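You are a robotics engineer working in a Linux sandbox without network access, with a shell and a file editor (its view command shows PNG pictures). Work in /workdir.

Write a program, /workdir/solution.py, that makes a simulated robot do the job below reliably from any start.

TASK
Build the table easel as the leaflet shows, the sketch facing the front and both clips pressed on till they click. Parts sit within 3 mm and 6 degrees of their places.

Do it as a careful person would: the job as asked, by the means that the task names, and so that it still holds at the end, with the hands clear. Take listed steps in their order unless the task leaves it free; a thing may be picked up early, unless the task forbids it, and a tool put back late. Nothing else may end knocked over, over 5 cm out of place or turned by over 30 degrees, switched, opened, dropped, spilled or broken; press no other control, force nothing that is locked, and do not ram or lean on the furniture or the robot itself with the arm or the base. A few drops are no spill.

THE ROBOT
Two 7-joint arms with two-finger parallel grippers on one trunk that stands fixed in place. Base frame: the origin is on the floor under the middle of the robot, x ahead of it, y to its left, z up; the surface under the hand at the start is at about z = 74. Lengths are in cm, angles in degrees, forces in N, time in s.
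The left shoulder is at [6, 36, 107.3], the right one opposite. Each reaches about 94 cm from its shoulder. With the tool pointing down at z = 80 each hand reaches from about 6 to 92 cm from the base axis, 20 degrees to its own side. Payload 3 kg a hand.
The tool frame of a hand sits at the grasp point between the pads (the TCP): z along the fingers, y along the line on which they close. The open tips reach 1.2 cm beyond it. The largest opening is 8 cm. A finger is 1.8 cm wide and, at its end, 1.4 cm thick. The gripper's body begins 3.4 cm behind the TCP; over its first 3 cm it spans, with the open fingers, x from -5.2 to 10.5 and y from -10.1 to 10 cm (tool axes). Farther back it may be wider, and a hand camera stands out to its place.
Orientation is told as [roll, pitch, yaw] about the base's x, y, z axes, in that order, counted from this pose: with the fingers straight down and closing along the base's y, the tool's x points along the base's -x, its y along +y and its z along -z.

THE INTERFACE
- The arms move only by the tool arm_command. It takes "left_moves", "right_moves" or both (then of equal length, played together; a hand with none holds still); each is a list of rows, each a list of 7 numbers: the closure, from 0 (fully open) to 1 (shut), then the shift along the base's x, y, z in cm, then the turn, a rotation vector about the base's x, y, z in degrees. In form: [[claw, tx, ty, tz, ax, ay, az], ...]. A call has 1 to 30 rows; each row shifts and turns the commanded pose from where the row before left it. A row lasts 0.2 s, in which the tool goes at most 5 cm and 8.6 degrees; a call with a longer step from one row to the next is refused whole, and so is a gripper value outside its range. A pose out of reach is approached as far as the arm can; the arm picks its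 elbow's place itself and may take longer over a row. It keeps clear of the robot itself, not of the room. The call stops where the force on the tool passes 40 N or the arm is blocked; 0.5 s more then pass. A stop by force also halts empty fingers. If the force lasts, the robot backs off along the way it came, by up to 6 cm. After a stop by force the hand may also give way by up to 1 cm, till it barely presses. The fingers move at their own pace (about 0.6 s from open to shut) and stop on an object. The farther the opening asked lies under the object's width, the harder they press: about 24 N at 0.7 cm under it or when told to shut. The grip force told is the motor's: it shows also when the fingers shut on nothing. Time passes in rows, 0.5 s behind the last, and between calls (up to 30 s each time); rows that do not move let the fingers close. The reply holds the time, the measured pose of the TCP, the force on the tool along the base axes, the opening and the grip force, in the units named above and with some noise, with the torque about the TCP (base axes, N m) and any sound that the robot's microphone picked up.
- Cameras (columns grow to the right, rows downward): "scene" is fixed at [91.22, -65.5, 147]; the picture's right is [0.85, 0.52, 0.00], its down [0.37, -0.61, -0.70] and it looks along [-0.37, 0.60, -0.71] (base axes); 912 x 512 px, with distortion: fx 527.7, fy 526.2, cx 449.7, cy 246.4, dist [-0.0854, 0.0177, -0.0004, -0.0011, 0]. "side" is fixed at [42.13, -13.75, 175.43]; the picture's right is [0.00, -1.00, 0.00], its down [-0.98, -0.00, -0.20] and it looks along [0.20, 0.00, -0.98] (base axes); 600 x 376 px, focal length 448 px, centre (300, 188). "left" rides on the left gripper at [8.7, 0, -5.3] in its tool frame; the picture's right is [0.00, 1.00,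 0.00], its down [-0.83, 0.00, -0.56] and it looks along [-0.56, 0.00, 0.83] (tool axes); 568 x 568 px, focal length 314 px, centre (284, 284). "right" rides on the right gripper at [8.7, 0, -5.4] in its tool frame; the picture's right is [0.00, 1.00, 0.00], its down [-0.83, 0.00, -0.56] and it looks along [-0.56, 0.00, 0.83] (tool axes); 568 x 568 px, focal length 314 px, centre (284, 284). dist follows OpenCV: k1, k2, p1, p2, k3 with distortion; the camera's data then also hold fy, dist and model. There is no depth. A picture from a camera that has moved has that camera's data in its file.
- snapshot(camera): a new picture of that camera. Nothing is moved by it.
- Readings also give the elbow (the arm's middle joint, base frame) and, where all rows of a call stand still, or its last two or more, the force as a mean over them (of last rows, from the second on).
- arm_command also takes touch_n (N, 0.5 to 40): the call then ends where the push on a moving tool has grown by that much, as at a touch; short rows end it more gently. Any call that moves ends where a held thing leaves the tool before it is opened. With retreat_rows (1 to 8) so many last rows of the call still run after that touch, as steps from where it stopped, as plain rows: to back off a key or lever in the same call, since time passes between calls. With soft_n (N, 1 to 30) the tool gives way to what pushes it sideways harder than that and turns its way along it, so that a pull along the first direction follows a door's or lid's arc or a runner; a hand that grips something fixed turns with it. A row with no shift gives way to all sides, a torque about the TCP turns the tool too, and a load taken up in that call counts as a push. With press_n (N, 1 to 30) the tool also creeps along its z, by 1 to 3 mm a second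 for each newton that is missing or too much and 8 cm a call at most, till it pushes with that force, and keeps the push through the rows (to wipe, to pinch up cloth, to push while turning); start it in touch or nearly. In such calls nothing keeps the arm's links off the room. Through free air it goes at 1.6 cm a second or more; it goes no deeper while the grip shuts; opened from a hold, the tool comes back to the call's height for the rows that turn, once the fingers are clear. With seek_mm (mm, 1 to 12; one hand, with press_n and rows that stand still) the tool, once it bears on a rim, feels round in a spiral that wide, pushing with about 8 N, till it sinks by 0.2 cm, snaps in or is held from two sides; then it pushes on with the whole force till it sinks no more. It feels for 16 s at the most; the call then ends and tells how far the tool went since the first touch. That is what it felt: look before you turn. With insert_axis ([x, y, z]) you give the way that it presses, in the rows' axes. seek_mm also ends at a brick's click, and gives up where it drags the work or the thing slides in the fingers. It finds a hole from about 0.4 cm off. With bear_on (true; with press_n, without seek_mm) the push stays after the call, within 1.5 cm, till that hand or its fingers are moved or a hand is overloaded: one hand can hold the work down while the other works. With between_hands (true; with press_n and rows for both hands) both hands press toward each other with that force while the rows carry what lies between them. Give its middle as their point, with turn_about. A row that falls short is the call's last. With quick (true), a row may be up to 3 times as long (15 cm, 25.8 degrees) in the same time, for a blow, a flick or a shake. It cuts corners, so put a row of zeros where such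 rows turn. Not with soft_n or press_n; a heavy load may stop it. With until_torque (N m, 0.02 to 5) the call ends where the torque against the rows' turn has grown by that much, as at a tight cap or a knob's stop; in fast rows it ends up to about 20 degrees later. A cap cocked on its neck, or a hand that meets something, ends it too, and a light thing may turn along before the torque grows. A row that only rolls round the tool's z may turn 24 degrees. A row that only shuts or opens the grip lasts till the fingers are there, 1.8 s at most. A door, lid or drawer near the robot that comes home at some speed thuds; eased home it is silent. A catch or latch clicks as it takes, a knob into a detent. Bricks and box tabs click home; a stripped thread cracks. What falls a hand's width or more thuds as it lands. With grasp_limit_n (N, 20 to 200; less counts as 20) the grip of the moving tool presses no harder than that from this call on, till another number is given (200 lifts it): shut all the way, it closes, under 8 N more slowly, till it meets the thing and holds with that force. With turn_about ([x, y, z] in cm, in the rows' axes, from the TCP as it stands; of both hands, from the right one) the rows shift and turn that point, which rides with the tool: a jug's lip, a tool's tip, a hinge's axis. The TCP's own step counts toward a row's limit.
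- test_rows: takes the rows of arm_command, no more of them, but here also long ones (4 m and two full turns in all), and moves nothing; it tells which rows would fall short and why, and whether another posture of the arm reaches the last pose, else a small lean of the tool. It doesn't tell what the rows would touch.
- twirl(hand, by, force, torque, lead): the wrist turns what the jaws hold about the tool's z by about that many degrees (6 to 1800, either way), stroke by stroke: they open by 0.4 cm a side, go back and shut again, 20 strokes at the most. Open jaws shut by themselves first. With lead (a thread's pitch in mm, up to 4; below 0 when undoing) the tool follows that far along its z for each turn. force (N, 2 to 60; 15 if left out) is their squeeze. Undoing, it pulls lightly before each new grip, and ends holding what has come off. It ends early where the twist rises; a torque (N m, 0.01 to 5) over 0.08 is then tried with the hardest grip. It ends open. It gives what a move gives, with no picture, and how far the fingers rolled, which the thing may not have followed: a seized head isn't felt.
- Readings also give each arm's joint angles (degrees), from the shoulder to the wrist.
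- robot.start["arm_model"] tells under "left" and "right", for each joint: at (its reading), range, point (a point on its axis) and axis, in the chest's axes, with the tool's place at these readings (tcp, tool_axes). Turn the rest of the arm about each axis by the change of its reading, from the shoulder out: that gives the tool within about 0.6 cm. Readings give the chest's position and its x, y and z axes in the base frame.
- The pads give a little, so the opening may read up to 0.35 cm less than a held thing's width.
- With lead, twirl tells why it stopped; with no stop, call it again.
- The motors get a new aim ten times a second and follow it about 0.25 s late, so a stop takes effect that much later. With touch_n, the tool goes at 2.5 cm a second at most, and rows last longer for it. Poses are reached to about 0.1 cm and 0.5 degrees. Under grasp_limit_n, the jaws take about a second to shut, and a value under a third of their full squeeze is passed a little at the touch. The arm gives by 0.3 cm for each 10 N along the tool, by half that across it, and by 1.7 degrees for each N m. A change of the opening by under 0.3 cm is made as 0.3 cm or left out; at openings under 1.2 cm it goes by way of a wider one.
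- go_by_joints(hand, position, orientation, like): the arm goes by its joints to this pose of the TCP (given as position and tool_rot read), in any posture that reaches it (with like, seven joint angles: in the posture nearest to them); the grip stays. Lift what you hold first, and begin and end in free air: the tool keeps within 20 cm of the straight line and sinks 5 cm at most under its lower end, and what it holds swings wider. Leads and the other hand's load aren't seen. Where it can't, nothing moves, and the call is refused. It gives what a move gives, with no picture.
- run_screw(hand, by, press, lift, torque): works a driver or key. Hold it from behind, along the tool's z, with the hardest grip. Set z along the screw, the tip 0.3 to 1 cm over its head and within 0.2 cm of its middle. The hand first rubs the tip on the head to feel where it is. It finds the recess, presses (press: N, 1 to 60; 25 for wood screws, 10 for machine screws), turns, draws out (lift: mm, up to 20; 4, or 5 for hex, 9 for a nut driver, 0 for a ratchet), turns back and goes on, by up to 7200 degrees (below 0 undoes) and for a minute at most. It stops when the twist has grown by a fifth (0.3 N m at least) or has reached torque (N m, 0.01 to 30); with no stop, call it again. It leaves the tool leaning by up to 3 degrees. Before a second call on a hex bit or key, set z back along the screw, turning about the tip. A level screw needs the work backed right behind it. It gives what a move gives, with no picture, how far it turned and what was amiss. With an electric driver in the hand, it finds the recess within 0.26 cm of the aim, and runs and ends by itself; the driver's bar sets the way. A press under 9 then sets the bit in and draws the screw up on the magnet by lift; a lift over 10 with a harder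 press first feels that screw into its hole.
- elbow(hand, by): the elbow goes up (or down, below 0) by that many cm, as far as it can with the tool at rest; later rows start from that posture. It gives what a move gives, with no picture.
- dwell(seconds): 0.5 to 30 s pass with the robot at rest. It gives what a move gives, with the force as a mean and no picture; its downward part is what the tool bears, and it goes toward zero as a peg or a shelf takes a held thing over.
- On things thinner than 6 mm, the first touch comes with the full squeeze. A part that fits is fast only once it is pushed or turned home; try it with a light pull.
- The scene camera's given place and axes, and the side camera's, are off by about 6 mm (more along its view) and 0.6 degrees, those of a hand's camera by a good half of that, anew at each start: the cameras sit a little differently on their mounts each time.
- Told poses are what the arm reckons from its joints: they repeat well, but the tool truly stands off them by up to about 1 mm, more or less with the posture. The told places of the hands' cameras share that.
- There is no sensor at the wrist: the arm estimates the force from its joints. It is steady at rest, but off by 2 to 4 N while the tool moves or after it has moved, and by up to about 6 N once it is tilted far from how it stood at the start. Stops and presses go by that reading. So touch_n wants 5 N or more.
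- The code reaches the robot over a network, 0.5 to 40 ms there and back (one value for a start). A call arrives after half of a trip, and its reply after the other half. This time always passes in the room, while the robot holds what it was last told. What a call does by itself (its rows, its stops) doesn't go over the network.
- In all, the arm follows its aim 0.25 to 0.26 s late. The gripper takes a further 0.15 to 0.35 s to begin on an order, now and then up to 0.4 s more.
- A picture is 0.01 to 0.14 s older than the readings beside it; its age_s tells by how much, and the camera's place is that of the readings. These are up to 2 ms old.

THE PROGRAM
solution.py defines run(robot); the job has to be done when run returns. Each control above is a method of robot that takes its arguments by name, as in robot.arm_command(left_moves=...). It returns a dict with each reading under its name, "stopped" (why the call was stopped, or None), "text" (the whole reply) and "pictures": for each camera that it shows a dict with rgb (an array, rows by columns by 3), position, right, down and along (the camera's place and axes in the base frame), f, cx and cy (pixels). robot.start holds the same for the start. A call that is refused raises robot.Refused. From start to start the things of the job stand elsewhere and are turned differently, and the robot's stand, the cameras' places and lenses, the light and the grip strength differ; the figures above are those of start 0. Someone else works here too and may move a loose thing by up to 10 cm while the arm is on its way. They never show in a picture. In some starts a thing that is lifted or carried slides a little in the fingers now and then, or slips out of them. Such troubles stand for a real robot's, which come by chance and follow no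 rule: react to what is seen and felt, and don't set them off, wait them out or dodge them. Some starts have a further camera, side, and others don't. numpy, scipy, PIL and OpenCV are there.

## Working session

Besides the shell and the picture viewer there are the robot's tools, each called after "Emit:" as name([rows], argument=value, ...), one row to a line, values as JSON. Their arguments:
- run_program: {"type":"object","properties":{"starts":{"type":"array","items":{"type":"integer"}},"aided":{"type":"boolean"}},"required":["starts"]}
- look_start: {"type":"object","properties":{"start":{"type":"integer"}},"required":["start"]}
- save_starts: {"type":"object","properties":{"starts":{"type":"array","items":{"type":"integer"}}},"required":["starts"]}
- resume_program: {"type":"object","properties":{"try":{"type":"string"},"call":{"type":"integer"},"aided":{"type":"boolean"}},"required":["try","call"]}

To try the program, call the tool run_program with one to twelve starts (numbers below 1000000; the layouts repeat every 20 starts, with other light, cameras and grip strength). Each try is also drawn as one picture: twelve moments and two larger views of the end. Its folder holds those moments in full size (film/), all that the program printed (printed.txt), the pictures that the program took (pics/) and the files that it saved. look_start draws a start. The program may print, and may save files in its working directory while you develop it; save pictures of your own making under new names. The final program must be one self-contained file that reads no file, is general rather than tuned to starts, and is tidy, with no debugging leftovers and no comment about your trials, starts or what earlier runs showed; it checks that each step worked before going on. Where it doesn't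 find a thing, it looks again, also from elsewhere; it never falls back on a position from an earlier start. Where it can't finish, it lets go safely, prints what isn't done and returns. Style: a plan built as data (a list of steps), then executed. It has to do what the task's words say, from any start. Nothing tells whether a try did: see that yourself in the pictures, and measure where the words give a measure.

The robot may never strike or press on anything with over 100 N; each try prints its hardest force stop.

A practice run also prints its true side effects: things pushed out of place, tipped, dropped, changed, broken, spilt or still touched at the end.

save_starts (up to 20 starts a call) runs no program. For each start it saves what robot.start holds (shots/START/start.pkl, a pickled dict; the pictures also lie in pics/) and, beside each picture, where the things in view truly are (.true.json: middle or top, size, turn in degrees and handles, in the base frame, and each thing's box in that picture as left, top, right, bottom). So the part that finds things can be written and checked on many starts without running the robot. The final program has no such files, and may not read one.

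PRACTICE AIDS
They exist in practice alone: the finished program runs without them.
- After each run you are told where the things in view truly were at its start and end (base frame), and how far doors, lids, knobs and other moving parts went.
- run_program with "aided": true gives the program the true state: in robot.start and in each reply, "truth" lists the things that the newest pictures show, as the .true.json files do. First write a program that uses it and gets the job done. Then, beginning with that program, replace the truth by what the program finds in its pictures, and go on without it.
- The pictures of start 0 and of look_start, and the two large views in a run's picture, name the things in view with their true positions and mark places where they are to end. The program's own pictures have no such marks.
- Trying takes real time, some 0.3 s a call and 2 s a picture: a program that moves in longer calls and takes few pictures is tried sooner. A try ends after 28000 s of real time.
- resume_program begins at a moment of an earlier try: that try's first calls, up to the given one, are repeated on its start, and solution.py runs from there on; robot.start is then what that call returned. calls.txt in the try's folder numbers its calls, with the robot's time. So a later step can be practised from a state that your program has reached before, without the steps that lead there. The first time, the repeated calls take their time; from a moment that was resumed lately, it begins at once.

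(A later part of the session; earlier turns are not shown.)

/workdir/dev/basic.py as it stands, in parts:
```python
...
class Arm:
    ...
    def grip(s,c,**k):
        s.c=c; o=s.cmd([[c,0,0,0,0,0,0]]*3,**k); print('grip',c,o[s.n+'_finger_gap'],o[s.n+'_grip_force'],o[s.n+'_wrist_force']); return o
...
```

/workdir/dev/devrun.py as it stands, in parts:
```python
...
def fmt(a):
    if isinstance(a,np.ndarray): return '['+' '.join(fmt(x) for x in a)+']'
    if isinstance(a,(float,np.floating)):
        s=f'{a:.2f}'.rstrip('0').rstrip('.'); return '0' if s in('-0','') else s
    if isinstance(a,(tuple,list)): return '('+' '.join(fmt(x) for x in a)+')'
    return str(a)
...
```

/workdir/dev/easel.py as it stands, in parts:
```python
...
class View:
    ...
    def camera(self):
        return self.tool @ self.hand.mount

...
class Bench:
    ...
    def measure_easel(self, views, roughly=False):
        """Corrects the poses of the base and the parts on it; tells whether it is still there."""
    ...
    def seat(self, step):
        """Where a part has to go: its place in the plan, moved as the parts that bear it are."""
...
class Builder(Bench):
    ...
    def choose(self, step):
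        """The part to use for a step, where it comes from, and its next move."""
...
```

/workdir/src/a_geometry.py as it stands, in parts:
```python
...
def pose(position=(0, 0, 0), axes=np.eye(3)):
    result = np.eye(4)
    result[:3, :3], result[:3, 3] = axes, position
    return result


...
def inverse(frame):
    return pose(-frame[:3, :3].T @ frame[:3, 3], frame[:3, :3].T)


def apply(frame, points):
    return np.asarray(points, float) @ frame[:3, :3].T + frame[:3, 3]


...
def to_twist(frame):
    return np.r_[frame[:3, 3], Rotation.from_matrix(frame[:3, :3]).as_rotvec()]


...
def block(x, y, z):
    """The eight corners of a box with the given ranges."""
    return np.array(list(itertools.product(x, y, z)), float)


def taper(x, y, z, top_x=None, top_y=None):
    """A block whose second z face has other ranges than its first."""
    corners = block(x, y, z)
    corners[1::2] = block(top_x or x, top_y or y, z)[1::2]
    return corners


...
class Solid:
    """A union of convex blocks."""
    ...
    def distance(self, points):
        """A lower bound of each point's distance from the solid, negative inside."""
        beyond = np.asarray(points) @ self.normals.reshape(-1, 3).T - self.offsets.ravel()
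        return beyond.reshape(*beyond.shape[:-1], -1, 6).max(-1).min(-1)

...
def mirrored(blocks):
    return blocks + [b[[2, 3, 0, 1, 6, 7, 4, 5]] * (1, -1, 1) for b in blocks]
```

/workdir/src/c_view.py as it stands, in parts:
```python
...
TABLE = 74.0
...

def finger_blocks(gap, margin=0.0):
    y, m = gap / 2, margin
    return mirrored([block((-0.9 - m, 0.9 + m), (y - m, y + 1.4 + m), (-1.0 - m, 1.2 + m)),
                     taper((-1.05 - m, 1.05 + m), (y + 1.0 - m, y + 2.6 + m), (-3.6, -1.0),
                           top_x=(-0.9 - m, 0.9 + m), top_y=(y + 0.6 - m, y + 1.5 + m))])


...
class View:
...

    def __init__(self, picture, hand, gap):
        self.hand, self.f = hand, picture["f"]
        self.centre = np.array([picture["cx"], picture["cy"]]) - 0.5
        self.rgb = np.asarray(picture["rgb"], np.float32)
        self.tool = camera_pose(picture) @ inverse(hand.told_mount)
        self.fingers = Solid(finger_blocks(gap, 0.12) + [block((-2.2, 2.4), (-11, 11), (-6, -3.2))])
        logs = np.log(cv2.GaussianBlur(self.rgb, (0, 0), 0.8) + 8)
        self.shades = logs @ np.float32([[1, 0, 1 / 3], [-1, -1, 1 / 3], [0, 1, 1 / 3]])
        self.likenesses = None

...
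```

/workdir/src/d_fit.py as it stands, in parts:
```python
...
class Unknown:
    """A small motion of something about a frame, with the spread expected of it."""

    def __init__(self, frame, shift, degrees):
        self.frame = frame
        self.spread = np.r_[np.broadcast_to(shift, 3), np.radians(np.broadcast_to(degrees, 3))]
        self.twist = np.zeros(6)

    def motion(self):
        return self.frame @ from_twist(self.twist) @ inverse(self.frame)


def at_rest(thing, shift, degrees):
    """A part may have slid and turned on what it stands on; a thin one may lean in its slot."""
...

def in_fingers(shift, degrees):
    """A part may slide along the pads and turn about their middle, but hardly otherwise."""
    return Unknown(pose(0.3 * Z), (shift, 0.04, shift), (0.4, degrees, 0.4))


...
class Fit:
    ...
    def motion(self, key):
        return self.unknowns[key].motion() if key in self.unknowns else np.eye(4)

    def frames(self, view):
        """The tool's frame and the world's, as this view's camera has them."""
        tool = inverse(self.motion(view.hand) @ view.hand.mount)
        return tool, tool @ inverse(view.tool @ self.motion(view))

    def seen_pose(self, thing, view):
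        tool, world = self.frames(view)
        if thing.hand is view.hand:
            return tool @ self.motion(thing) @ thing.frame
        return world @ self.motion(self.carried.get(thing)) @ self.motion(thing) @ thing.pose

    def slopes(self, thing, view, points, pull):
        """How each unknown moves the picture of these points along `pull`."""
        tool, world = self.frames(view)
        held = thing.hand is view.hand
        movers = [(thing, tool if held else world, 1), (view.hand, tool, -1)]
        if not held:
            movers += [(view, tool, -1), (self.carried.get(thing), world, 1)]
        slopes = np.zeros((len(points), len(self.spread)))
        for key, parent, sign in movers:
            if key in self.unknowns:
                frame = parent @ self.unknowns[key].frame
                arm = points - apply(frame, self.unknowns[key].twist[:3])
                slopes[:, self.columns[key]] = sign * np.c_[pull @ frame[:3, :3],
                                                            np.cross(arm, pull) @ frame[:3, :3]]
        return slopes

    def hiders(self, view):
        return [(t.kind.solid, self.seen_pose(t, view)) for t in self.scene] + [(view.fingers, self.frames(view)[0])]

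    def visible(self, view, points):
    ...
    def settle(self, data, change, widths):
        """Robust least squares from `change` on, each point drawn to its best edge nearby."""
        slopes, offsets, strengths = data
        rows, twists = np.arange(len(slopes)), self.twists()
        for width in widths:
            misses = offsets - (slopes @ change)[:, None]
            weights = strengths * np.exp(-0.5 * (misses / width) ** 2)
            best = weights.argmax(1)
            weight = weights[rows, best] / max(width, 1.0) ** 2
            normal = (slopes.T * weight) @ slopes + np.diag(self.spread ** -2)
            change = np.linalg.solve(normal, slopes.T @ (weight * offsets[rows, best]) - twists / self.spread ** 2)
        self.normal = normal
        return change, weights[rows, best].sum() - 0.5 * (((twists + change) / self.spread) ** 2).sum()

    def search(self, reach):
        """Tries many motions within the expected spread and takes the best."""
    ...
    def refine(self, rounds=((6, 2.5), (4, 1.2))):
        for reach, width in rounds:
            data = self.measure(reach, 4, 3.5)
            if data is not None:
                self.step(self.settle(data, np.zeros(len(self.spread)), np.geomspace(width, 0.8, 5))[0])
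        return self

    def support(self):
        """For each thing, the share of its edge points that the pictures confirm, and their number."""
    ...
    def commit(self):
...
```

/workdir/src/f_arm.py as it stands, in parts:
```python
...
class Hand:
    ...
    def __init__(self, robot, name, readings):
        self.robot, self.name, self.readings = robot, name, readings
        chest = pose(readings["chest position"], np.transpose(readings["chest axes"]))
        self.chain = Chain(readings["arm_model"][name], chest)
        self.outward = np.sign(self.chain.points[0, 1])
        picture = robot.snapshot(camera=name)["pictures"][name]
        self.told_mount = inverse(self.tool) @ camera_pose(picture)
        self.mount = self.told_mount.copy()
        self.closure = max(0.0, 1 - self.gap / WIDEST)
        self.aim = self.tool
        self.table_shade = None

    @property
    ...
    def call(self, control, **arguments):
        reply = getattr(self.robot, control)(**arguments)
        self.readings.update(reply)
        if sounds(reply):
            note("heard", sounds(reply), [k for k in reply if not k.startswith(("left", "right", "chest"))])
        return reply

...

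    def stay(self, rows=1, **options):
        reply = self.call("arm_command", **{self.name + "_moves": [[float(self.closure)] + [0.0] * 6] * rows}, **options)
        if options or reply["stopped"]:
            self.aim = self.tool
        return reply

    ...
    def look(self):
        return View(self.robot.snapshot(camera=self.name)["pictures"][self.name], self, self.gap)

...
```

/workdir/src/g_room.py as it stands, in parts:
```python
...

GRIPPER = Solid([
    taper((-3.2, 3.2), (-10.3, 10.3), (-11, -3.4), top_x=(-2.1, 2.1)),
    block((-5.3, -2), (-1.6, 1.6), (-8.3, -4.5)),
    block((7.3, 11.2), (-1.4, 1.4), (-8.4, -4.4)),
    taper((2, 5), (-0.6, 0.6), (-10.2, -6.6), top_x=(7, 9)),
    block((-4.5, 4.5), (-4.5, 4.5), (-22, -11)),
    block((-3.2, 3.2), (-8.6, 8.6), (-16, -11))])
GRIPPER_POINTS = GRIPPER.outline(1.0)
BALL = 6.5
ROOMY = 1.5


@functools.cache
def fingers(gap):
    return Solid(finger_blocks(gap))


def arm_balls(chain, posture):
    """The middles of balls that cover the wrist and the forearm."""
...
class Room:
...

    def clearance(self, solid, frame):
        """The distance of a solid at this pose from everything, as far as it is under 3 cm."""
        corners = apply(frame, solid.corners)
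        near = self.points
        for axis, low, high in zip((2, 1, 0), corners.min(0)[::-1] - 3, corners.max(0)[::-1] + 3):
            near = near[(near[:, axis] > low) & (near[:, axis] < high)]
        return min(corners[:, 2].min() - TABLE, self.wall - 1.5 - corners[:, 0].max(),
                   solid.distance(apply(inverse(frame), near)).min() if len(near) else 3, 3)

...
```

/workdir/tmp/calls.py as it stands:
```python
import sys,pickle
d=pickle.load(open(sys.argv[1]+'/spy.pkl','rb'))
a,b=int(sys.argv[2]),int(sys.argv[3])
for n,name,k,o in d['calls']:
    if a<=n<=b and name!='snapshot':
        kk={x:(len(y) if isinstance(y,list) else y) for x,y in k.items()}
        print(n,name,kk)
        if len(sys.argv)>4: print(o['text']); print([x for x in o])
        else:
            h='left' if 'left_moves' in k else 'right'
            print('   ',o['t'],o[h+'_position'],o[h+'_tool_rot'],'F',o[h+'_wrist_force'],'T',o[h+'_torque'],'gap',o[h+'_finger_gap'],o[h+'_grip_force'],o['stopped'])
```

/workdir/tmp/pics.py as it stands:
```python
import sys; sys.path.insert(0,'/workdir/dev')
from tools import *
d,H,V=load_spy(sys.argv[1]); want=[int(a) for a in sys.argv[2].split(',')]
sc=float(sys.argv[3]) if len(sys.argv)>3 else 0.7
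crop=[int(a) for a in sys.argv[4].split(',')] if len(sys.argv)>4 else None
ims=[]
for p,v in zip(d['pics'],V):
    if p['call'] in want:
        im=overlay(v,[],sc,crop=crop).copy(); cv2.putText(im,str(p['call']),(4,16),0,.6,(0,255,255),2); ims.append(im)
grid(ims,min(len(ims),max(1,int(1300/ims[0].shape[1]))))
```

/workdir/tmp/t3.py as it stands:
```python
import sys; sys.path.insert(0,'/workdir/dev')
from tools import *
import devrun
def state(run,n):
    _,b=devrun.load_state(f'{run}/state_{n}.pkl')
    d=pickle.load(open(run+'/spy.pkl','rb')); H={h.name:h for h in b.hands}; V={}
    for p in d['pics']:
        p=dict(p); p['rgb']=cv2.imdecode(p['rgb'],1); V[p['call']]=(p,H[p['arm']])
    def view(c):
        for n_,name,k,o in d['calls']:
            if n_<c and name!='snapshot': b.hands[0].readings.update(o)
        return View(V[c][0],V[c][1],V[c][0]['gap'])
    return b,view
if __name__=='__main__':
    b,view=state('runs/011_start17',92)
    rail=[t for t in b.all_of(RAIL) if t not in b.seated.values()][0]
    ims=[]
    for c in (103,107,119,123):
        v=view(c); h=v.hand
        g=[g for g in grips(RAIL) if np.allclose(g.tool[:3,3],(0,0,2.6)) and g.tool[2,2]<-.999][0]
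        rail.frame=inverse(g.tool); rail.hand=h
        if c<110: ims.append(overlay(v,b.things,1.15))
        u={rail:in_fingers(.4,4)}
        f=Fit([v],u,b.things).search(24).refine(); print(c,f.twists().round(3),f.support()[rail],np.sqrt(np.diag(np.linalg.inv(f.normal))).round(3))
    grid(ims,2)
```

View /workdir/tmp/a.png

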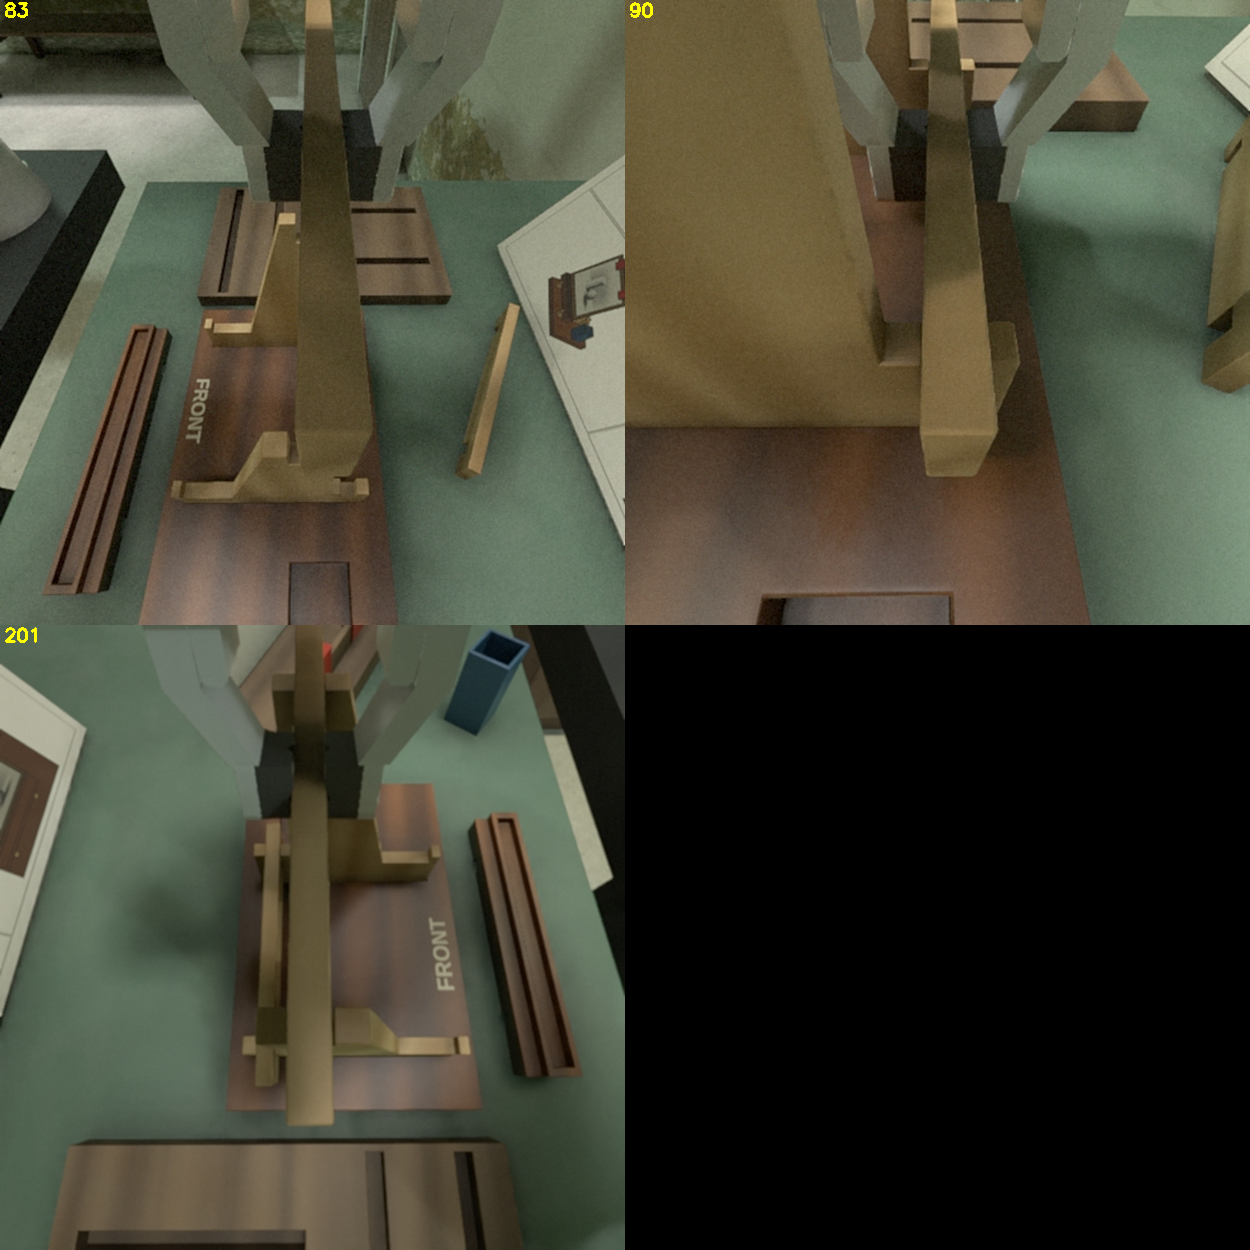

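```bash
cd /workdir && cat > tmp/d1.py <<'E'
import sys; sys.path.insert(0,'/workdir/tmp')
from t3 import *
import re
run,n,end=sys.argv[1],int(sys.argv[2]),int(sys.argv[3])
b,view=state(run,n)
L=[l.split() for l in open(run+'/log.txt')]
way=[l for l in open(run+'/log.txt') if l.startswith(f'{n} ') and ' way ' in l][0]; print(way.strip())
step=[s for s in PLAN if s.name in way][0]
thing,source,move=b.choose(step)
thing.hand=move.hand; thing.frame=inverse(move.grip.tool)
sides=[b.seated['left side'],b.seated['right side']]
first=True
for l in L:
    if not l[0].isdigit() or not n<int(l[0])<end: continue
    c=int(l[0])
    if l[2]=='refit' and l[3]==step.kind.name and first:
        vs=[view(c-2),view(c)]
        Fit(vs,{thing:in_fingers(.5,4)},b.things).search(30).refine().commit()
        b.measure_easel(vs,roughly=True); first=False
    if l[2] in('miss','down'):
        v=view(c+1 if l[2]=='down' else c-1)
        base=b.base; riders=dict.fromkeys(b.seated.values(),base)
        for s,st in zip(sides,PLAN): s.frame=base.pose@st.seat
        u={thing:in_fingers(.1,2),base:at_rest(base,.1,.4)}
        u.update({p:at_rest(p,.1,.3) for p in riders})
        u.update({s:Unknown(s.pose,(.04,.04,.02),(.1,2,.3)) for s in sides})
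        f=Fit([v],u,b.things,riders).refine(((10,4),(6,2),(4,1.2),(4,1))); sup=f.support(); lean_=[np.degrees(u[s].twist[4]).round(1) for s in sides]; f.commit()
        out=[]
        for s,x in zip(sides,(-6,6)):
            pt=apply(s.pose,(0,step.seat[1,3],step.seat[2,3]-.8+1.4))
            q=apply(inverse(thing.pose),pt); q[0]-=np.sign(q[0])*6; q[2]-=1.4
            near=np.linalg.norm(pt-v.camera()[:3,3])
            out.append(f'{near:4.0f}cm {devrun.fmt(q):22s}')
        if l[2]=='down': print(c,l[2],' '.join(l[4:7]).ljust(20),'|',*out,lean_[0],lean_[1],[round(sup[t][0],2) for t in (thing,*sides,base)])
E
python3 tmp/d1.py runs/021_start5 69 182; python3 tmp/d1.py runs/021_start5 182 296; python3 tmp/d1.py runs/021_start13 71 143
```

```text
69 107s way low rail right [-0.6 0 1.8] 0.9 0.16 [48.4 9.73 76.69] None
89 down [-0.07 0.01 1.44     |   17cm [-0.11 0.04 -1.29]        8cm [-0.1 -0.01 -1.44]     1.3 0.8 [np.float64(0.94), np.float64(0.97), np.float64(0.68), np.float64(0.56)]
94 down [-0.07 -0.07 1.4     |   17cm [0.02 -0.06 -1.4]         8cm [-0.12 -0.05 -1.35]    -0.8 0.9 [np.float64(0.89), np.float64(0.9), np.float64(0.68), np.float64(0.56)]
99 down [0.02 0.03 1.41      |   17cm [0.11 0 -1.45]            8cm [0.04 -0.01 -1.47]     -0.4 -0.2 [np.float64(0.93), np.float64(0.9), np.float64(0.66), np.float64(0.54)]
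110 down [0.08 -0.02 1.41     |   17cm [0.13 -0.03 -1.44]        8cm [0.09 -0.02 -1.38]     0.1 0.8 [np.float64(0.93), np.float64(0.89), np.float64(0.77), np.float64(0.62)]
115 down [-0.12 0 1.4         |   17cm [0.05 -0.03 -1.41]        8cm [-0.02 0.01 -1.38]     -1.3 -0.4 [np.float64(0.9), np.float64(0.96), np.float64(0.19), np.float64(0.56)]
120 down [0.09 -0.02 1.08     |   17cm [0 -0.02 -1.24]           7cm [-0.03 -0.02 -0.96]    1.7 1.8 [np.float64(0.88), np.float64(1.0), np.float64(0.74), np.float64(0.8)]
130 down [-0.05 -0.06 1.36    |   17cm [-0.05 0.01 -1.12]        8cm [-0.1 -0.09 -1.38]     1.2 1.5 [np.float64(0.9), np.float64(0.94), np.float64(0.7), np.float64(0.82)]
135 down [0.07 0 1.38         |   17cm [0.04 0.01 -1.39]         8cm [0.07 0 -1.34]         1.6 0.7 [np.float64(0.87), np.float64(0.97), np.float64(0.68), np.float64(0.57)]
140 down [-0.07 0 1.42        |   17cm [0.1 -0.01 -1.45]         8cm [0.03 0.09 -1.38]      -1.9 -1.2 [np.float64(0.92), np.float64(1.0), np.float64(0.25), np.float64(0.54)]
145 down [-0.06 -0.07 1.46    |   17cm [0.06 0.04 -1.41]         8cm [-0.03 0.04 -1.33]     -1.1 0.1 [np.float64(0.92), np.float64(0.93), np.float64(0.75), np.float64(0.56)]
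156 down [0.09 -0.05 1.45     |   17cm [0.15 -0.02 -1.39]        8cm [0.1 -0.01 -1.34]      0.2 0.8 [np.float64(0.92), np.float64(1.0), np.float64(0.69), np.float64(0.57)]
161 down [-0.19 -0.05 1.38    |   16cm [-0.1 -0.04 -1.32]        8cm [-0.04 -0.03 -1.28]    -0.5 -2.1 [np.float64(0.95), np.float64(0.93), np.float64(0.7), np.float64(0.58)]
166 down [-0.09 0.15 1.49     |   17cm [-0.14 0.23 -1.52]        8cm [-0.02 0.12 -1.38]     1.5 -0.7 [np.float64(0.91), np.float64(0.91), np.float64(0.18), np.float64(0.53)]
177 down [-0.01 0 0.04        |   16cm [0.03 0 -0.08]            6cm [-0.06 0 0]            0.1 0.7 [np.float64(0.97), np.float64(0.95), np.float64(0.8), np.float64(0.84)]
182 254s way top rail left [-0.6 0 2.6] 0.9 14.78 [45.93 9.8 87.05] None
200 down [0.04 0 1.51         |   10cm [0.01 0.04 -1.53]        16cm [-0.06 0.02 -1.34]     0.2 0.4 [np.float64(0.96), np.float64(0.84), np.float64(0.86), np.float64(0.61)]
205 down [0.04 -0.06 1.53     |   10cm [0.08 -0.03 -1.58]       16cm [-0.05 -0.12 -1.46]    0.0 0.6 [np.float64(0.9), np.float64(0.82), np.float64(0.91), np.float64(0.66)]
210 down [-0.01 0.05 1.49     |   10cm [0.02 0.1 -1.51]         16cm [-0.08 0.02 -1.48]     0.0 0.4 [np.float64(0.93), np.float64(0.84), np.float64(0.9), np.float64(0.63)]
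221 down [0.14 0.02 1.5       |   10cm [0.24 0.03 -1.48]        16cm [0.03 0.02 -1.43]      -0.3 0.6 [np.float64(0.93), np.float64(0.86), np.float64(0.92), np.float64(0.66)]
226 down [-0.05 -0.02 1.52    |   10cm [0.03 0.01 -1.5]         16cm [-0.19 -0.03 -1.56]    -0.1 0.8 [np.float64(0.96), np.float64(0.81), np.float64(0.94), np.float64(0.64)]
231 down [0.05 -0.03 1.56     |   10cm [0.18 0 -1.6]            16cm [0.06 -0.03 -1.55]     -0.3 0.2 [np.float64(0.93), np.float64(0.88), np.float64(0.91), np.float64(0.62)]
236 down [-0.11 -0.09 1.36    |   10cm [-0.02 -0.11 -1.49]      16cm [-0.13 -0.02 -1.26]    -0.2 0.3 [np.float64(0.9), np.float64(0.88), np.float64(0.91), np.float64(0.63)]
247 down [0.06 -0.01 1.51     |   10cm [0.16 -0.01 -1.48]       16cm [0.09 -0.02 -1.53]     0.0 0.2 [np.float64(0.92), np.float64(0.79), np.float64(0.92), np.float64(0.63)]
252 down [0.15 0 1.53         |   10cm [0.18 0.03 -1.59]        16cm [0.02 -0.01 -1.54]     0.1 0.8 [np.float64(0.95), np.float64(0.87), np.float64(0.95), np.float64(0.62)]
257 down [-0.11 0.12 1.61     |   10cm [0.01 0.12 -1.69]        16cm [-0.04 0.12 -1.58]     -0.0 0.1 [np.float64(0.9), np.float64(0.86), np.float64(0.84), np.float64(0.64)]
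262 down [0 -0.15 1.54        |   10cm [0.01 -0.08 -1.53]       16cm [-0.15 -0.12 -1.51]    -0.1 0.5 [np.float64(0.93), np.float64(0.83), np.float64(0.89), np.float64(0.65)]
273 down [0.23 0.04 1.53      |   10cm [0.23 0.01 -1.56]        16cm [0.13 -0.03 -1.53]     0.1 0.5 [np.float64(0.95), np.float64(0.85), np.float64(0.86), np.float64(0.65)]
278 down [-0.19 -0.06 1.49    |   10cm [-0.15 -0.07 -1.54]      17cm [-0.22 -0.06 -1.54]    -0.0 0.2 [np.float64(0.88), np.float64(0.84), np.float64(0.91), np.float64(0.68)]
283 down [0.07 0.15 1.51      |   10cm [0.05 0.17 -1.54]        16cm [-0.19 0.02 -1.5]      0.1 1.2 [np.float64(0.93), np.float64(0.79), np.float64(0.88), np.float64(0.62)]
294 down [0.06 0.03 1.7       |   10cm [0.11 0 -1.23]           17cm [0.03 0.04 -1.82]      0.4 0.8 [np.float64(0.93), np.float64(0.84), np.float64(0.85), np.float64(0.61)]
71 115s way low rail right [-0.6 0 1.8] 0.9 0.13 [46.86 -9.91 76.67] None
89 down [0.04 0 1.31         |    8cm [-0.07 0.01 -1.5]        17cm [-0.09 0.05 -1.27]     0.5 -0.1 [np.float64(0.93), np.float64(0.64), np.float64(1.0), np.float64(0.77)]
94 down [-0.02 -0.05 1.29    |    8cm [0.01 0.04 -1.52]        17cm [0 0.11 -1.32]         0.6 -0.3 [np.float64(0.92), np.float64(0.68), np.float64(1.0), np.float64(0.88)]
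99 down [0.04 0.05 1.29      |    8cm [-0.05 -0.06 -1.5]       17cm [-0.06 -0.06 -1.29]    0.4 -0.3 [np.float64(0.95), np.float64(0.72), np.float64(1.0), np.float64(0.81)]
110 down [0.03 -0.03 1.3      |    8cm [-0.07 0.14 -1.46]       17cm [-0.1 0.16 -1.24]      -0.4 -0.6 [np.float64(0.93), np.float64(0.67), np.float64(1.0), np.float64(0.88)]
115 down [-0.1 0.01 0.9       |    8cm [-0.01 0.11 -0.81]       17cm [-0.04 -0.02 -1.34]    0.8 -0.1 [np.float64(0.96), np.float64(0.68), np.float64(1.0), np.float64(0.66)]
125 down [0.08 -0.02 1.31     |    8cm [-0.09 0.04 -1.46]       17cm [-0.07 0.04 -1.41]     -0.6 0.4 [np.float64(0.94), np.float64(0.67), np.float64(0.94), np.float64(0.82)]
130 down [0.07 0.09 1.32      |    8cm [-0.07 -0.12 -1.44]      17cm [-0.08 -0.09 -1.44]    -0.5 0.0 [np.float64(0.97), np.float64(0.73), np.float64(1.0), np.float64(0.72)]
135 down [-0.05 -0.02 1.29    |    8cm [0.03 -0.02 -1.45]       17cm [0.03 0 -1.46]         -0.8 -0.3 [np.float64(0.97), np.float64(0.73), np.float64(1.0), np.float64(0.73)]
140 down [0 -0.08 1.27        |    8cm [0.05 0.09 -1.43]        17cm [0.04 0.01 -1.33]      -0.5 -0.6 [np.float64(0.92), np.float64(0.7), np.float64(1.0), np.float64(0.7)]
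```

```bash
cd /workdir && grep -A5 "^119 \|^153 " runs/021_start0/log.txt | grep -v "measure\|review\|seeking" | cut -c1-150 | head -14; grep -A4 "^347 .*====\|^507 .*====\|^588 .*====" runs/021_start5/log.txt | cut -c1-150;  grep -A4 "^226 .*====\|^254 .*====" runs/021_start8/log.txt | cut -c1-150; python3 tmp/calls.py runs/021_start0 122 126 | cut -c1-200; python3 tmp/pics.py runs/021_start0 122,125 1.0
```

```text
119 176s refit rail 0.91 0.9 144 [0.04 0.03 0.02] [-0.02 0.24 0.16]
119 176s released [-0.02 0 0.03 -0.03 0.03 0.14]
119 176s ==== ledge
119 176s way ledge right [8.3 0 1.8] 2.9 7.5 [44 0.19 90.34] [-8.8 0 1.5]
122 195s relocate ledge 0.85 (0.98 333) [-0.08 0.01 0.04] [0.05 0.12 -0.16]
125 199s relocate ledge 0.43 (0.72 205) [-0.03 0.01 0.05] [0.01 -0.17 0.1]
126 200s TROUBLE the fingers did not get round the part
153 241s found ledge 0.81 [46.84 -13.21 75.19] [0 0 1]
153 241s ==== ledge
153 241s way ledge right [8.3 0 1.8] 2.9 7.5 [44 0.19 90.34] [-8.8 0 1.5]
156 264s relocate ledge 0.8 (0.98 334) [-0.05 0.04 0.03] [0.05 0.08 -0.09]
159 267s relocate ledge 0.48 (0.76 174) [-0.08 -0.03 0.01] [0.02 0.01 0.14]
160 268s TROUBLE the fingers did not get round the part
347 428s ==== ledge
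347 428s way ledge left [8.8 0 1.8] 2.9 23.08 [39.7 9.74 77.79] None
350 437s relocate ledge 0.87 (0.94 233) [0.14 -0.04 0.02] [0.07 0 0]
353 440s relocate ledge 0.43 (0.61 210) [-0.04 -0.01 0.06] [0.04 -0.03 -0.08]
354 441s TROUBLE the fingers did not get round the part
--
507 718s ==== ledge
507 718s way ledge left [8.8 0 1.8] 2.9 22.63 [39.73 9.73 77.87] None
510 734s relocate ledge 0.85 (0.91 229) [0.1 -0.11 -0.01] [0.04 0.01 0.03]
513 737s relocate ledge 0.53 (0.64 209) [-0.03 -0.01 0.02] [0.06 0 -0.1]
515 740s gripped 2.87 43.9 [-1.3 -0.7 -0.5]
--
588 835s ==== left clip
588 835s way left clip right [0 0 2] 1.3 18.99 [45 15.36 92.45] None
590 839s relocate clip 0.71 (0.82 68) [0 0.03 0] [-1 0 -0.09]
593 842s relocate clip 0.47 (0.71 100) [-0.02 0.04 0.01] [0.95 0 1]
594 844s TROUBLE the fingers did not get round the part
226 326s ==== board
226 326s way board right [0 0 14.1] 0.6 19.26 [66.16 0.36 79.65] None
229 334s relocate board 0.48 (0.92 262) [-0.03 -0.01 0.06] [0.26 -0.06 -0.07]
229 334s TROUBLE the part is not where it was
254 371s measure (base (0.79 1540)) (side (0.86 712)) (side (0.85 386)) (rail (0.92 592)) (rail (0.93 733)) (ledge (0.76 1431))
--
254 371s ==== board
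254 371s way board right [0 0 14.1] 0.6 19.5 [66.14 0.37 79.67] None
257 379s relocate board 0.62 (0.94 261) [-0.02 0.06 0.01] [0.31 -0.05 0.01]
260 382s relocate board 0.46 (0.9 300) [-0.05 -0.18 0] [-0.69 0.03 -0.01]
261 384s TROUBLE the fingers did not get round the part
123 arm_command {'right_moves': 2}
    196.3 [46.39, -5.47, 79.29] [0.0, 7.6, -86.2] F [0.8, -1.2, 0.0] T [0.28, 0.14, 0.14] gap 4.49 0.1 None
124 arm_command {'right_moves': 9, 'touch_n': 8}
    198.7 [46.19, -5.0, 75.84] [0.0, 7.5, -86.2] F [0.3, -1.8, 1.9] T [0.27, 0.29, 0.11] gap 4.49 0.0 None
126 arm_command {'right_moves': 4}
    200.1 [46.31, -5.79, 81.74] [0.0, 7.5, -86.2] F [0.9, 0.0, 0.2] T [0.13, 0.16, -0.04] gap 4.49 0.1 None
```

View /workdir/tmp/a.png

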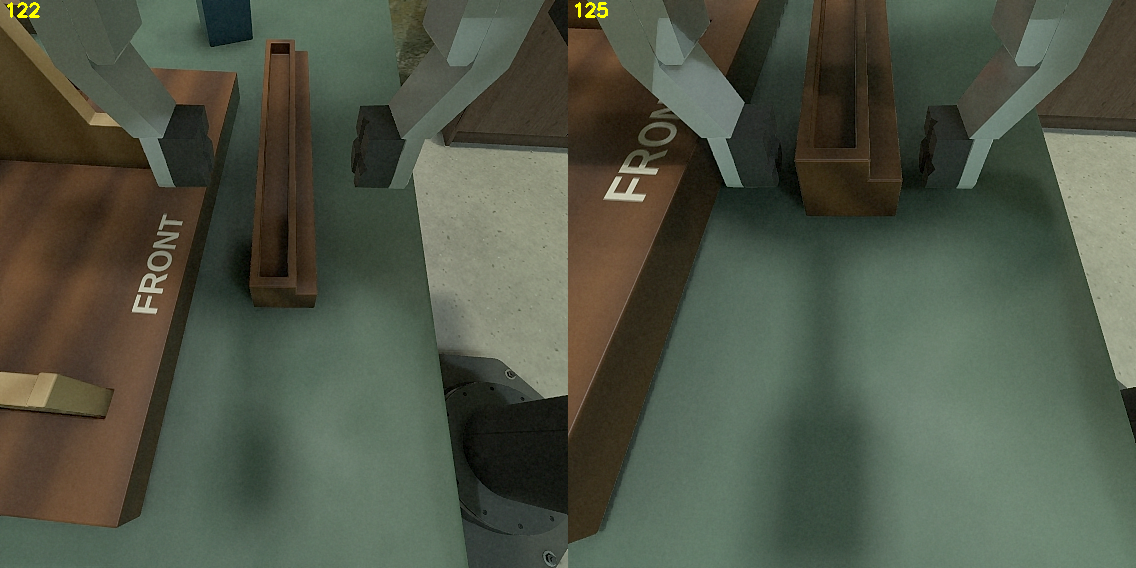

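```bash
cd /workdir && cp -r src tmp/src_v2 && python3 - <<'E'
import re
def sub(path,a,b,cnt=1):
    s=open(path).read(); assert s.count(a)>=1,(path,a); 
    if cnt==1: assert s.count(a)==1,(path,a,s.count(a))
    open(path,'w').write(s.replace(a,b))
# --- view
sub('src/c_view.py','''def finger_blocks(gap, margin=0.0):
    y, m = gap / 2, margin
    return mirrored([block((-0.9 - m, 0.9 + m), (y - m, y + 1.4 + m), (-1.0 - m, 1.2 + m)),
                     taper((-1.05 - m, 1.05 + m), (y + 1.0 - m, y + 2.6 + m), (-3.6, -1.0),
                           top_x=(-0.9 - m, 0.9 + m), top_y=(y + 0.6 - m, y + 1.5 + m))])
''','''GRIPPER = Solid([
    taper((-3.2, 3.2), (-10.3, 10.3), (-11, -3.4), top_x=(-2.1, 2.1)),
    block((-5.3, -2), (-1.6, 1.6), (-8.3, -4.5)),
    block((7.3, 11.2), (-1.4, 1.4), (-8.4, -4.4)),
    taper((2, 5), (-0.6, 0.6), (-10.2, -6.6), top_x=(7, 9)),
    block((-4.5, 4.5), (-4.5, 4.5), (-22, -11)),
    block((-3.2, 3.2), (-8.6, 8.6), (-16, -11))])
PALM = Solid([block((-2.2, 2.4), (-11, 11), (-6, -3.2))])


@functools.cache
def fingers(gap, margin=0.0):
    y, m = gap / 2, margin
    return Solid(mirrored([block((-0.9 - m, 0.9 + m), (y - m, y + 1.4 + m), (-1.0 - m, 1.2 + m)),
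                           taper((-1.05 - m, 1.05 + m), (y + 1.0 - m, y + 2.6 + m), (-3.6, -1.0),
                                 top_x=(-0.9 - m, 0.9 + m), top_y=(y + 0.6 - m, y + 1.5 + m))]))
''')
sub('src/c_view.py','def __init__(self, picture, hand, gap):','def __init__(self, picture, hand):')
sub('src/c_view.py','''        self.fingers = Solid(finger_blocks(gap, 0.12) + [block((-2.2, 2.4), (-11, 11), (-6, -3.2))])
''','''        self.partner_tool = hand.partner.tool
        self.fingers, self.partner_fingers = (fingers(round(each.gap, 1), 0.12) for each in (hand, hand.partner))
''')
s=open('src/g_room.py').read()
a=s.index('GRIPPER = Solid'); b=s.index('GRIPPER_POINTS')
s=s[:a]+s[b:]
s=s.replace('''@functools.cache
def fingers(gap):
    return Solid(finger_blocks(gap))


''','')
s=s.replace('''    def clearance(self, solid, frame):
        """The distance of a solid at this pose from everything, as far as it is under 3 cm."""''','''    def clearance(self, solid, frame, enough=3.0):
        """The distance of a solid at this pose from everything, as far as it is less than enough."""''')
s=s.replace('corners.min(0)[::-1] - 3, corners.max(0)[::-1] + 3','corners.min(0)[::-1] - enough, corners.max(0)[::-1] + enough')
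s=s.replace('''solid.distance(apply(inverse(frame), near)).min() if len(near) else 3, 3)''','''solid.distance(apply(inverse(frame), near)).min(initial=enough))''')
open('src/g_room.py','w').write(s)
sub('src/a_geometry.py','beyond.reshape(*beyond.shape[:-1], -1, 6)','beyond.reshape(*beyond.shape[:-1], *self.offsets.shape)')
# --- fit
sub('src/d_fit.py','''    """A small motion of something about a frame, with the spread expected of it."""

    def __init__(self, frame, shift, degrees):
        self.frame = frame
        self.spread = np.r_[np.broadcast_to(shift, 3), np.radians(np.broadcast_to(degrees, 3))]
        self.twist = np.zeros(6)
''','''    """A small motion of something about a frame, with the value and the spread expected of it."""

    def __init__(self, frame, shift, degrees, expected=np.zeros(6), start=np.zeros(6)):
        self.frame, self.expected, self.twist = frame, expected, start
        self.spread = np.r_[np.broadcast_to(shift, 3), np.radians(np.broadcast_to(degrees, 3))]
''')
sub('src/d_fit.py','''def in_fingers(shift, degrees):
    """A part may slide along the pads and turn about their middle, but hardly otherwise."""
    return Unknown(pose(0.3 * Z), (shift, 0.04, shift), (0.4, degrees, 0.4))
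''','''def in_fingers(thing, shift, degrees, start=np.zeros(6)):
    """A part may slide along the pads and turn about their middle, but it stays flat against them."""
    pads = pose(0.3 * Z)
    flat = to_twist(inverse(thing.frame @ thing.grip.tool @ pads) @ pads) * (0, 1, 0, 1, 0, 1)
    return Unknown(pads, (shift, 0.04, shift), (0.4, degrees, 0.4), flat + start, start)


def in_seat(thing, seat):
    """A part has a little play about its seat. The sides can lean, and the upper parts sway with them."""
    back = min((to_twist(inverse(thing.pose) @ seat @ twin) for twin in thing.kind.twins), key=np.linalg.norm)
    sway = 0.05 + 0.02 * (seat[2, 3] - TABLE) * (thing.kind is not SIDE)
    return Unknown(thing.pose, (sway, 0.06, 0.04), (0.4, 2.0 if thing.kind is SIDE else 0.4, 0.4), back)
''')
sub('src/d_fit.py','''    def seen_pose(self, thing, view):
        tool, world = self.frames(view)
        if thing.hand is view.hand:
            return tool @ self.motion(thing) @ thing.frame
        return world @ self.motion(self.carried.get(thing)) @ self.motion(thing) @ thing.pose
''','''    def parent(self, thing, view):
        """The frame in which a thing's pose is kept, as this view's camera has it."""
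        tool, world = self.frames(view)
        if thing.hand:
            return tool if thing.hand is view.hand else world @ view.partner_tool
        return world @ self.motion(self.carried.get(thing))

    def seen_pose(self, thing, view):
        return self.parent(thing, view) @ self.motion(thing) @ thing.frame
''')
sub('src/d_fit.py','''        held = thing.hand is view.hand
        movers = [(thing, tool if held else world, 1), (view.hand, tool, -1)]
        if not held:
''','''        movers = [(thing, self.parent(thing, view), 1), (view.hand, tool, -1)]
        if thing.hand is not view.hand:
''')
sub('src/d_fit.py','''        return [(t.kind.solid, self.seen_pose(t, view)) for t in self.scene] + [(view.fingers, self.frames(view)[0])]
''','''        tool, world = self.frames(view)
        return [(thing.kind.solid, self.seen_pose(thing, view)) for thing in self.scene] + [
            (PALM, tool), (view.fingers, tool), (GRIPPER, world @ view.partner_tool),
            (view.partner_fingers, world @ view.partner_tool)]
''')
sub('src/d_fit.py','''        rows, twists = np.arange(len(slopes)), self.twists()
''','''        rows = np.arange(len(slopes))
        twists = np.concatenate([u.twist - u.expected for u in self.unknowns.values()])
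''')
# --- arm
sub('src/f_arm.py','''        self.table_shade = None
''','''        self.partner = self.table_shade = None
        self.clicked = False
''')
sub('src/f_arm.py','''self.robot.snapshot(camera=self.name)["pictures"][self.name], self, self.gap)''','''self.robot.snapshot(camera=self.name)["pictures"][self.name], self)''')
sub('src/f_arm.py','''        self.readings.update(reply)
''','''        self.readings.update(reply)
        self.clicked |= "click" in reply["text"].lower()
''')
sub('src/f_arm.py','''    def stay(self''','''    def creep(self, goal, touch_n=7):
        """A short, slow move that also makes up for what the arm has fallen short so far."""
        self.aim = self.tool
        return self.move(goal, pace=0.15, settle=1, touch_n=touch_n)

    def stay(self''')
E
sed -i 's/self\.other(\([a-z.]*\))/\1.partner/g' src/i_bench.py src/j_work.py; grep -n "partner\|def other" src/i_bench.py src/j_work.py
```

```text
src/i_bench.py:32:    def other(self, hand):
src/i_bench.py:49:        room = self.with_arm(self.room(thing), hand.partner)
src/i_bench.py:124:                self.park(hand.partner)
src/j_work.py:29:        self.park(move.hand.partner)
src/j_work.py:132:        giver, taker, grip = thing.hand, thing.hand.partner, thing.grip
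```

```bash
cd /workdir && python3 tmp/calls.py runs/021_start2 242 244 v | grep -v "^right\|^chest\|^\[" | cut -c1-400;  python3 tmp/calls.py runs/021_start2 324 335 | cut -c1-230
```

```text
242 arm_command {'left_moves': 14, 'touch_n': 30}
t: 352.9
left_position: [70.26, 12.75, 94.48]
left_tool_rot: [-18.7, 0.1, -92.1]
left_wrist_force: [5.7, 1.1, 20.6]
left_torque: [0.33, 0.06, -0.11]
left_finger_gap: 1.25
left_grip_force: 30.4
left_joint angles: [-0.6, 47.5, 29.3, 69.2, -14.5, 85.8, -65.1]
left_elbow: [34.18, 32.2, 123.42]
left joints allow a turn about the tool's z of: [160.0, -200.0]
244 arm_command {'left_moves': 1}
t: 355.0
left_position: [70.27, 12.75, 94.53]
left_tool_rot: [-18.7, 0.1, -92.1]
left_wrist_force: [0.5, -0.3, 0.6]
left_mean force: [0.61, -0.48, 0.85]
left_torque: [0.03, -0.05, -0.1]
left_finger_gap: 2.24
left_grip_force: 0.0
left_joint angles: [-0.5, 47.4, 29.3, 69.2, -14.5, 85.9, -65.1]
left_elbow: [34.18, 32.2, 123.42]
left joints allow a turn about the tool's z of: [150.0, -200.0]
324 arm_command {'right_moves': 23, 'touch_n': 7}
    479.1 [70.0, 1.62, 94.59] [21.3, -14.3, 83.0] F [-0.9, -0.4, 3.2] T [0.28, -0.25, 0.03] gap 1.25 30.8 stopped in row 21 (right hand): the force on the tool changed by as much as was asked; the commanded pose now lies on the ro
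325 arm_command {'right_moves': 16, 'touch_n': 30}
    482.8 [69.96, 1.51, 94.39] [20.7, -14.1, 83.1] F [1.3, -0.7, 20.2] T [0.08, -0.09, 0.16] gap 1.25 31.1 None
327 arm_command {'right_moves': 2, 'touch_n': 15}
    483.9 [69.97, 1.56, 94.38] [20.9, -14.1, 83.1] F [-0.6, -0.6, 16.8] T [0.08, -0.13, 0.11] gap 1.25 30.5 None
329 arm_command {'right_moves': 1, 'touch_n': 15}
    484.8 [69.94, 1.65, 94.39] [20.7, -14.4, 82.7] F [1.8, -1.5, 18.1] T [0.03, -0.08, 0.33] gap 1.25 30.8 None
330 arm_command {'right_moves': 6, 'touch_n': 7}
    486.5 [69.87, 1.65, 94.12] [20.8, -14.3, 82.7] F [1.7, -1.6, 23.2] T [-0.04, -0.09, 0.28] gap 1.25 31.1 None
331 arm_command {'right_moves': 9, 'touch_n': 30}
    488.8 [69.83, 1.63, 94.08] [20.4, -14.8, 82.6] F [6.0, -0.8, 31.5] T [0.02, -0.09, 0.16] gap 1.25 30.4 None
333 arm_command {'right_moves': 1}
    491.0 [69.86, 1.62, 94.18] [20.5, -14.7, 82.6] F [0.0, 0.6, 1.9] T [0.18, -0.06, 0.26] gap 2.28 0.0 None
334 arm_command {'right_moves': 4}
    492.3 [70.1, 0.98, 94.42] [21.5, -14.3, 82.8] F [-0.2, -1.0, -0.3] T [0.24, 0.14, -0.13] gap 2.28 0.0 None
335 arm_command {'right_moves': 3}
    493.4 [71.72, -0.04, 99.47] [20.6, -15.1, 82.5] F [-1.0, -0.4, 2.2] T [0.18, -0.08, 0.11] gap 2.28 0.1 None
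```

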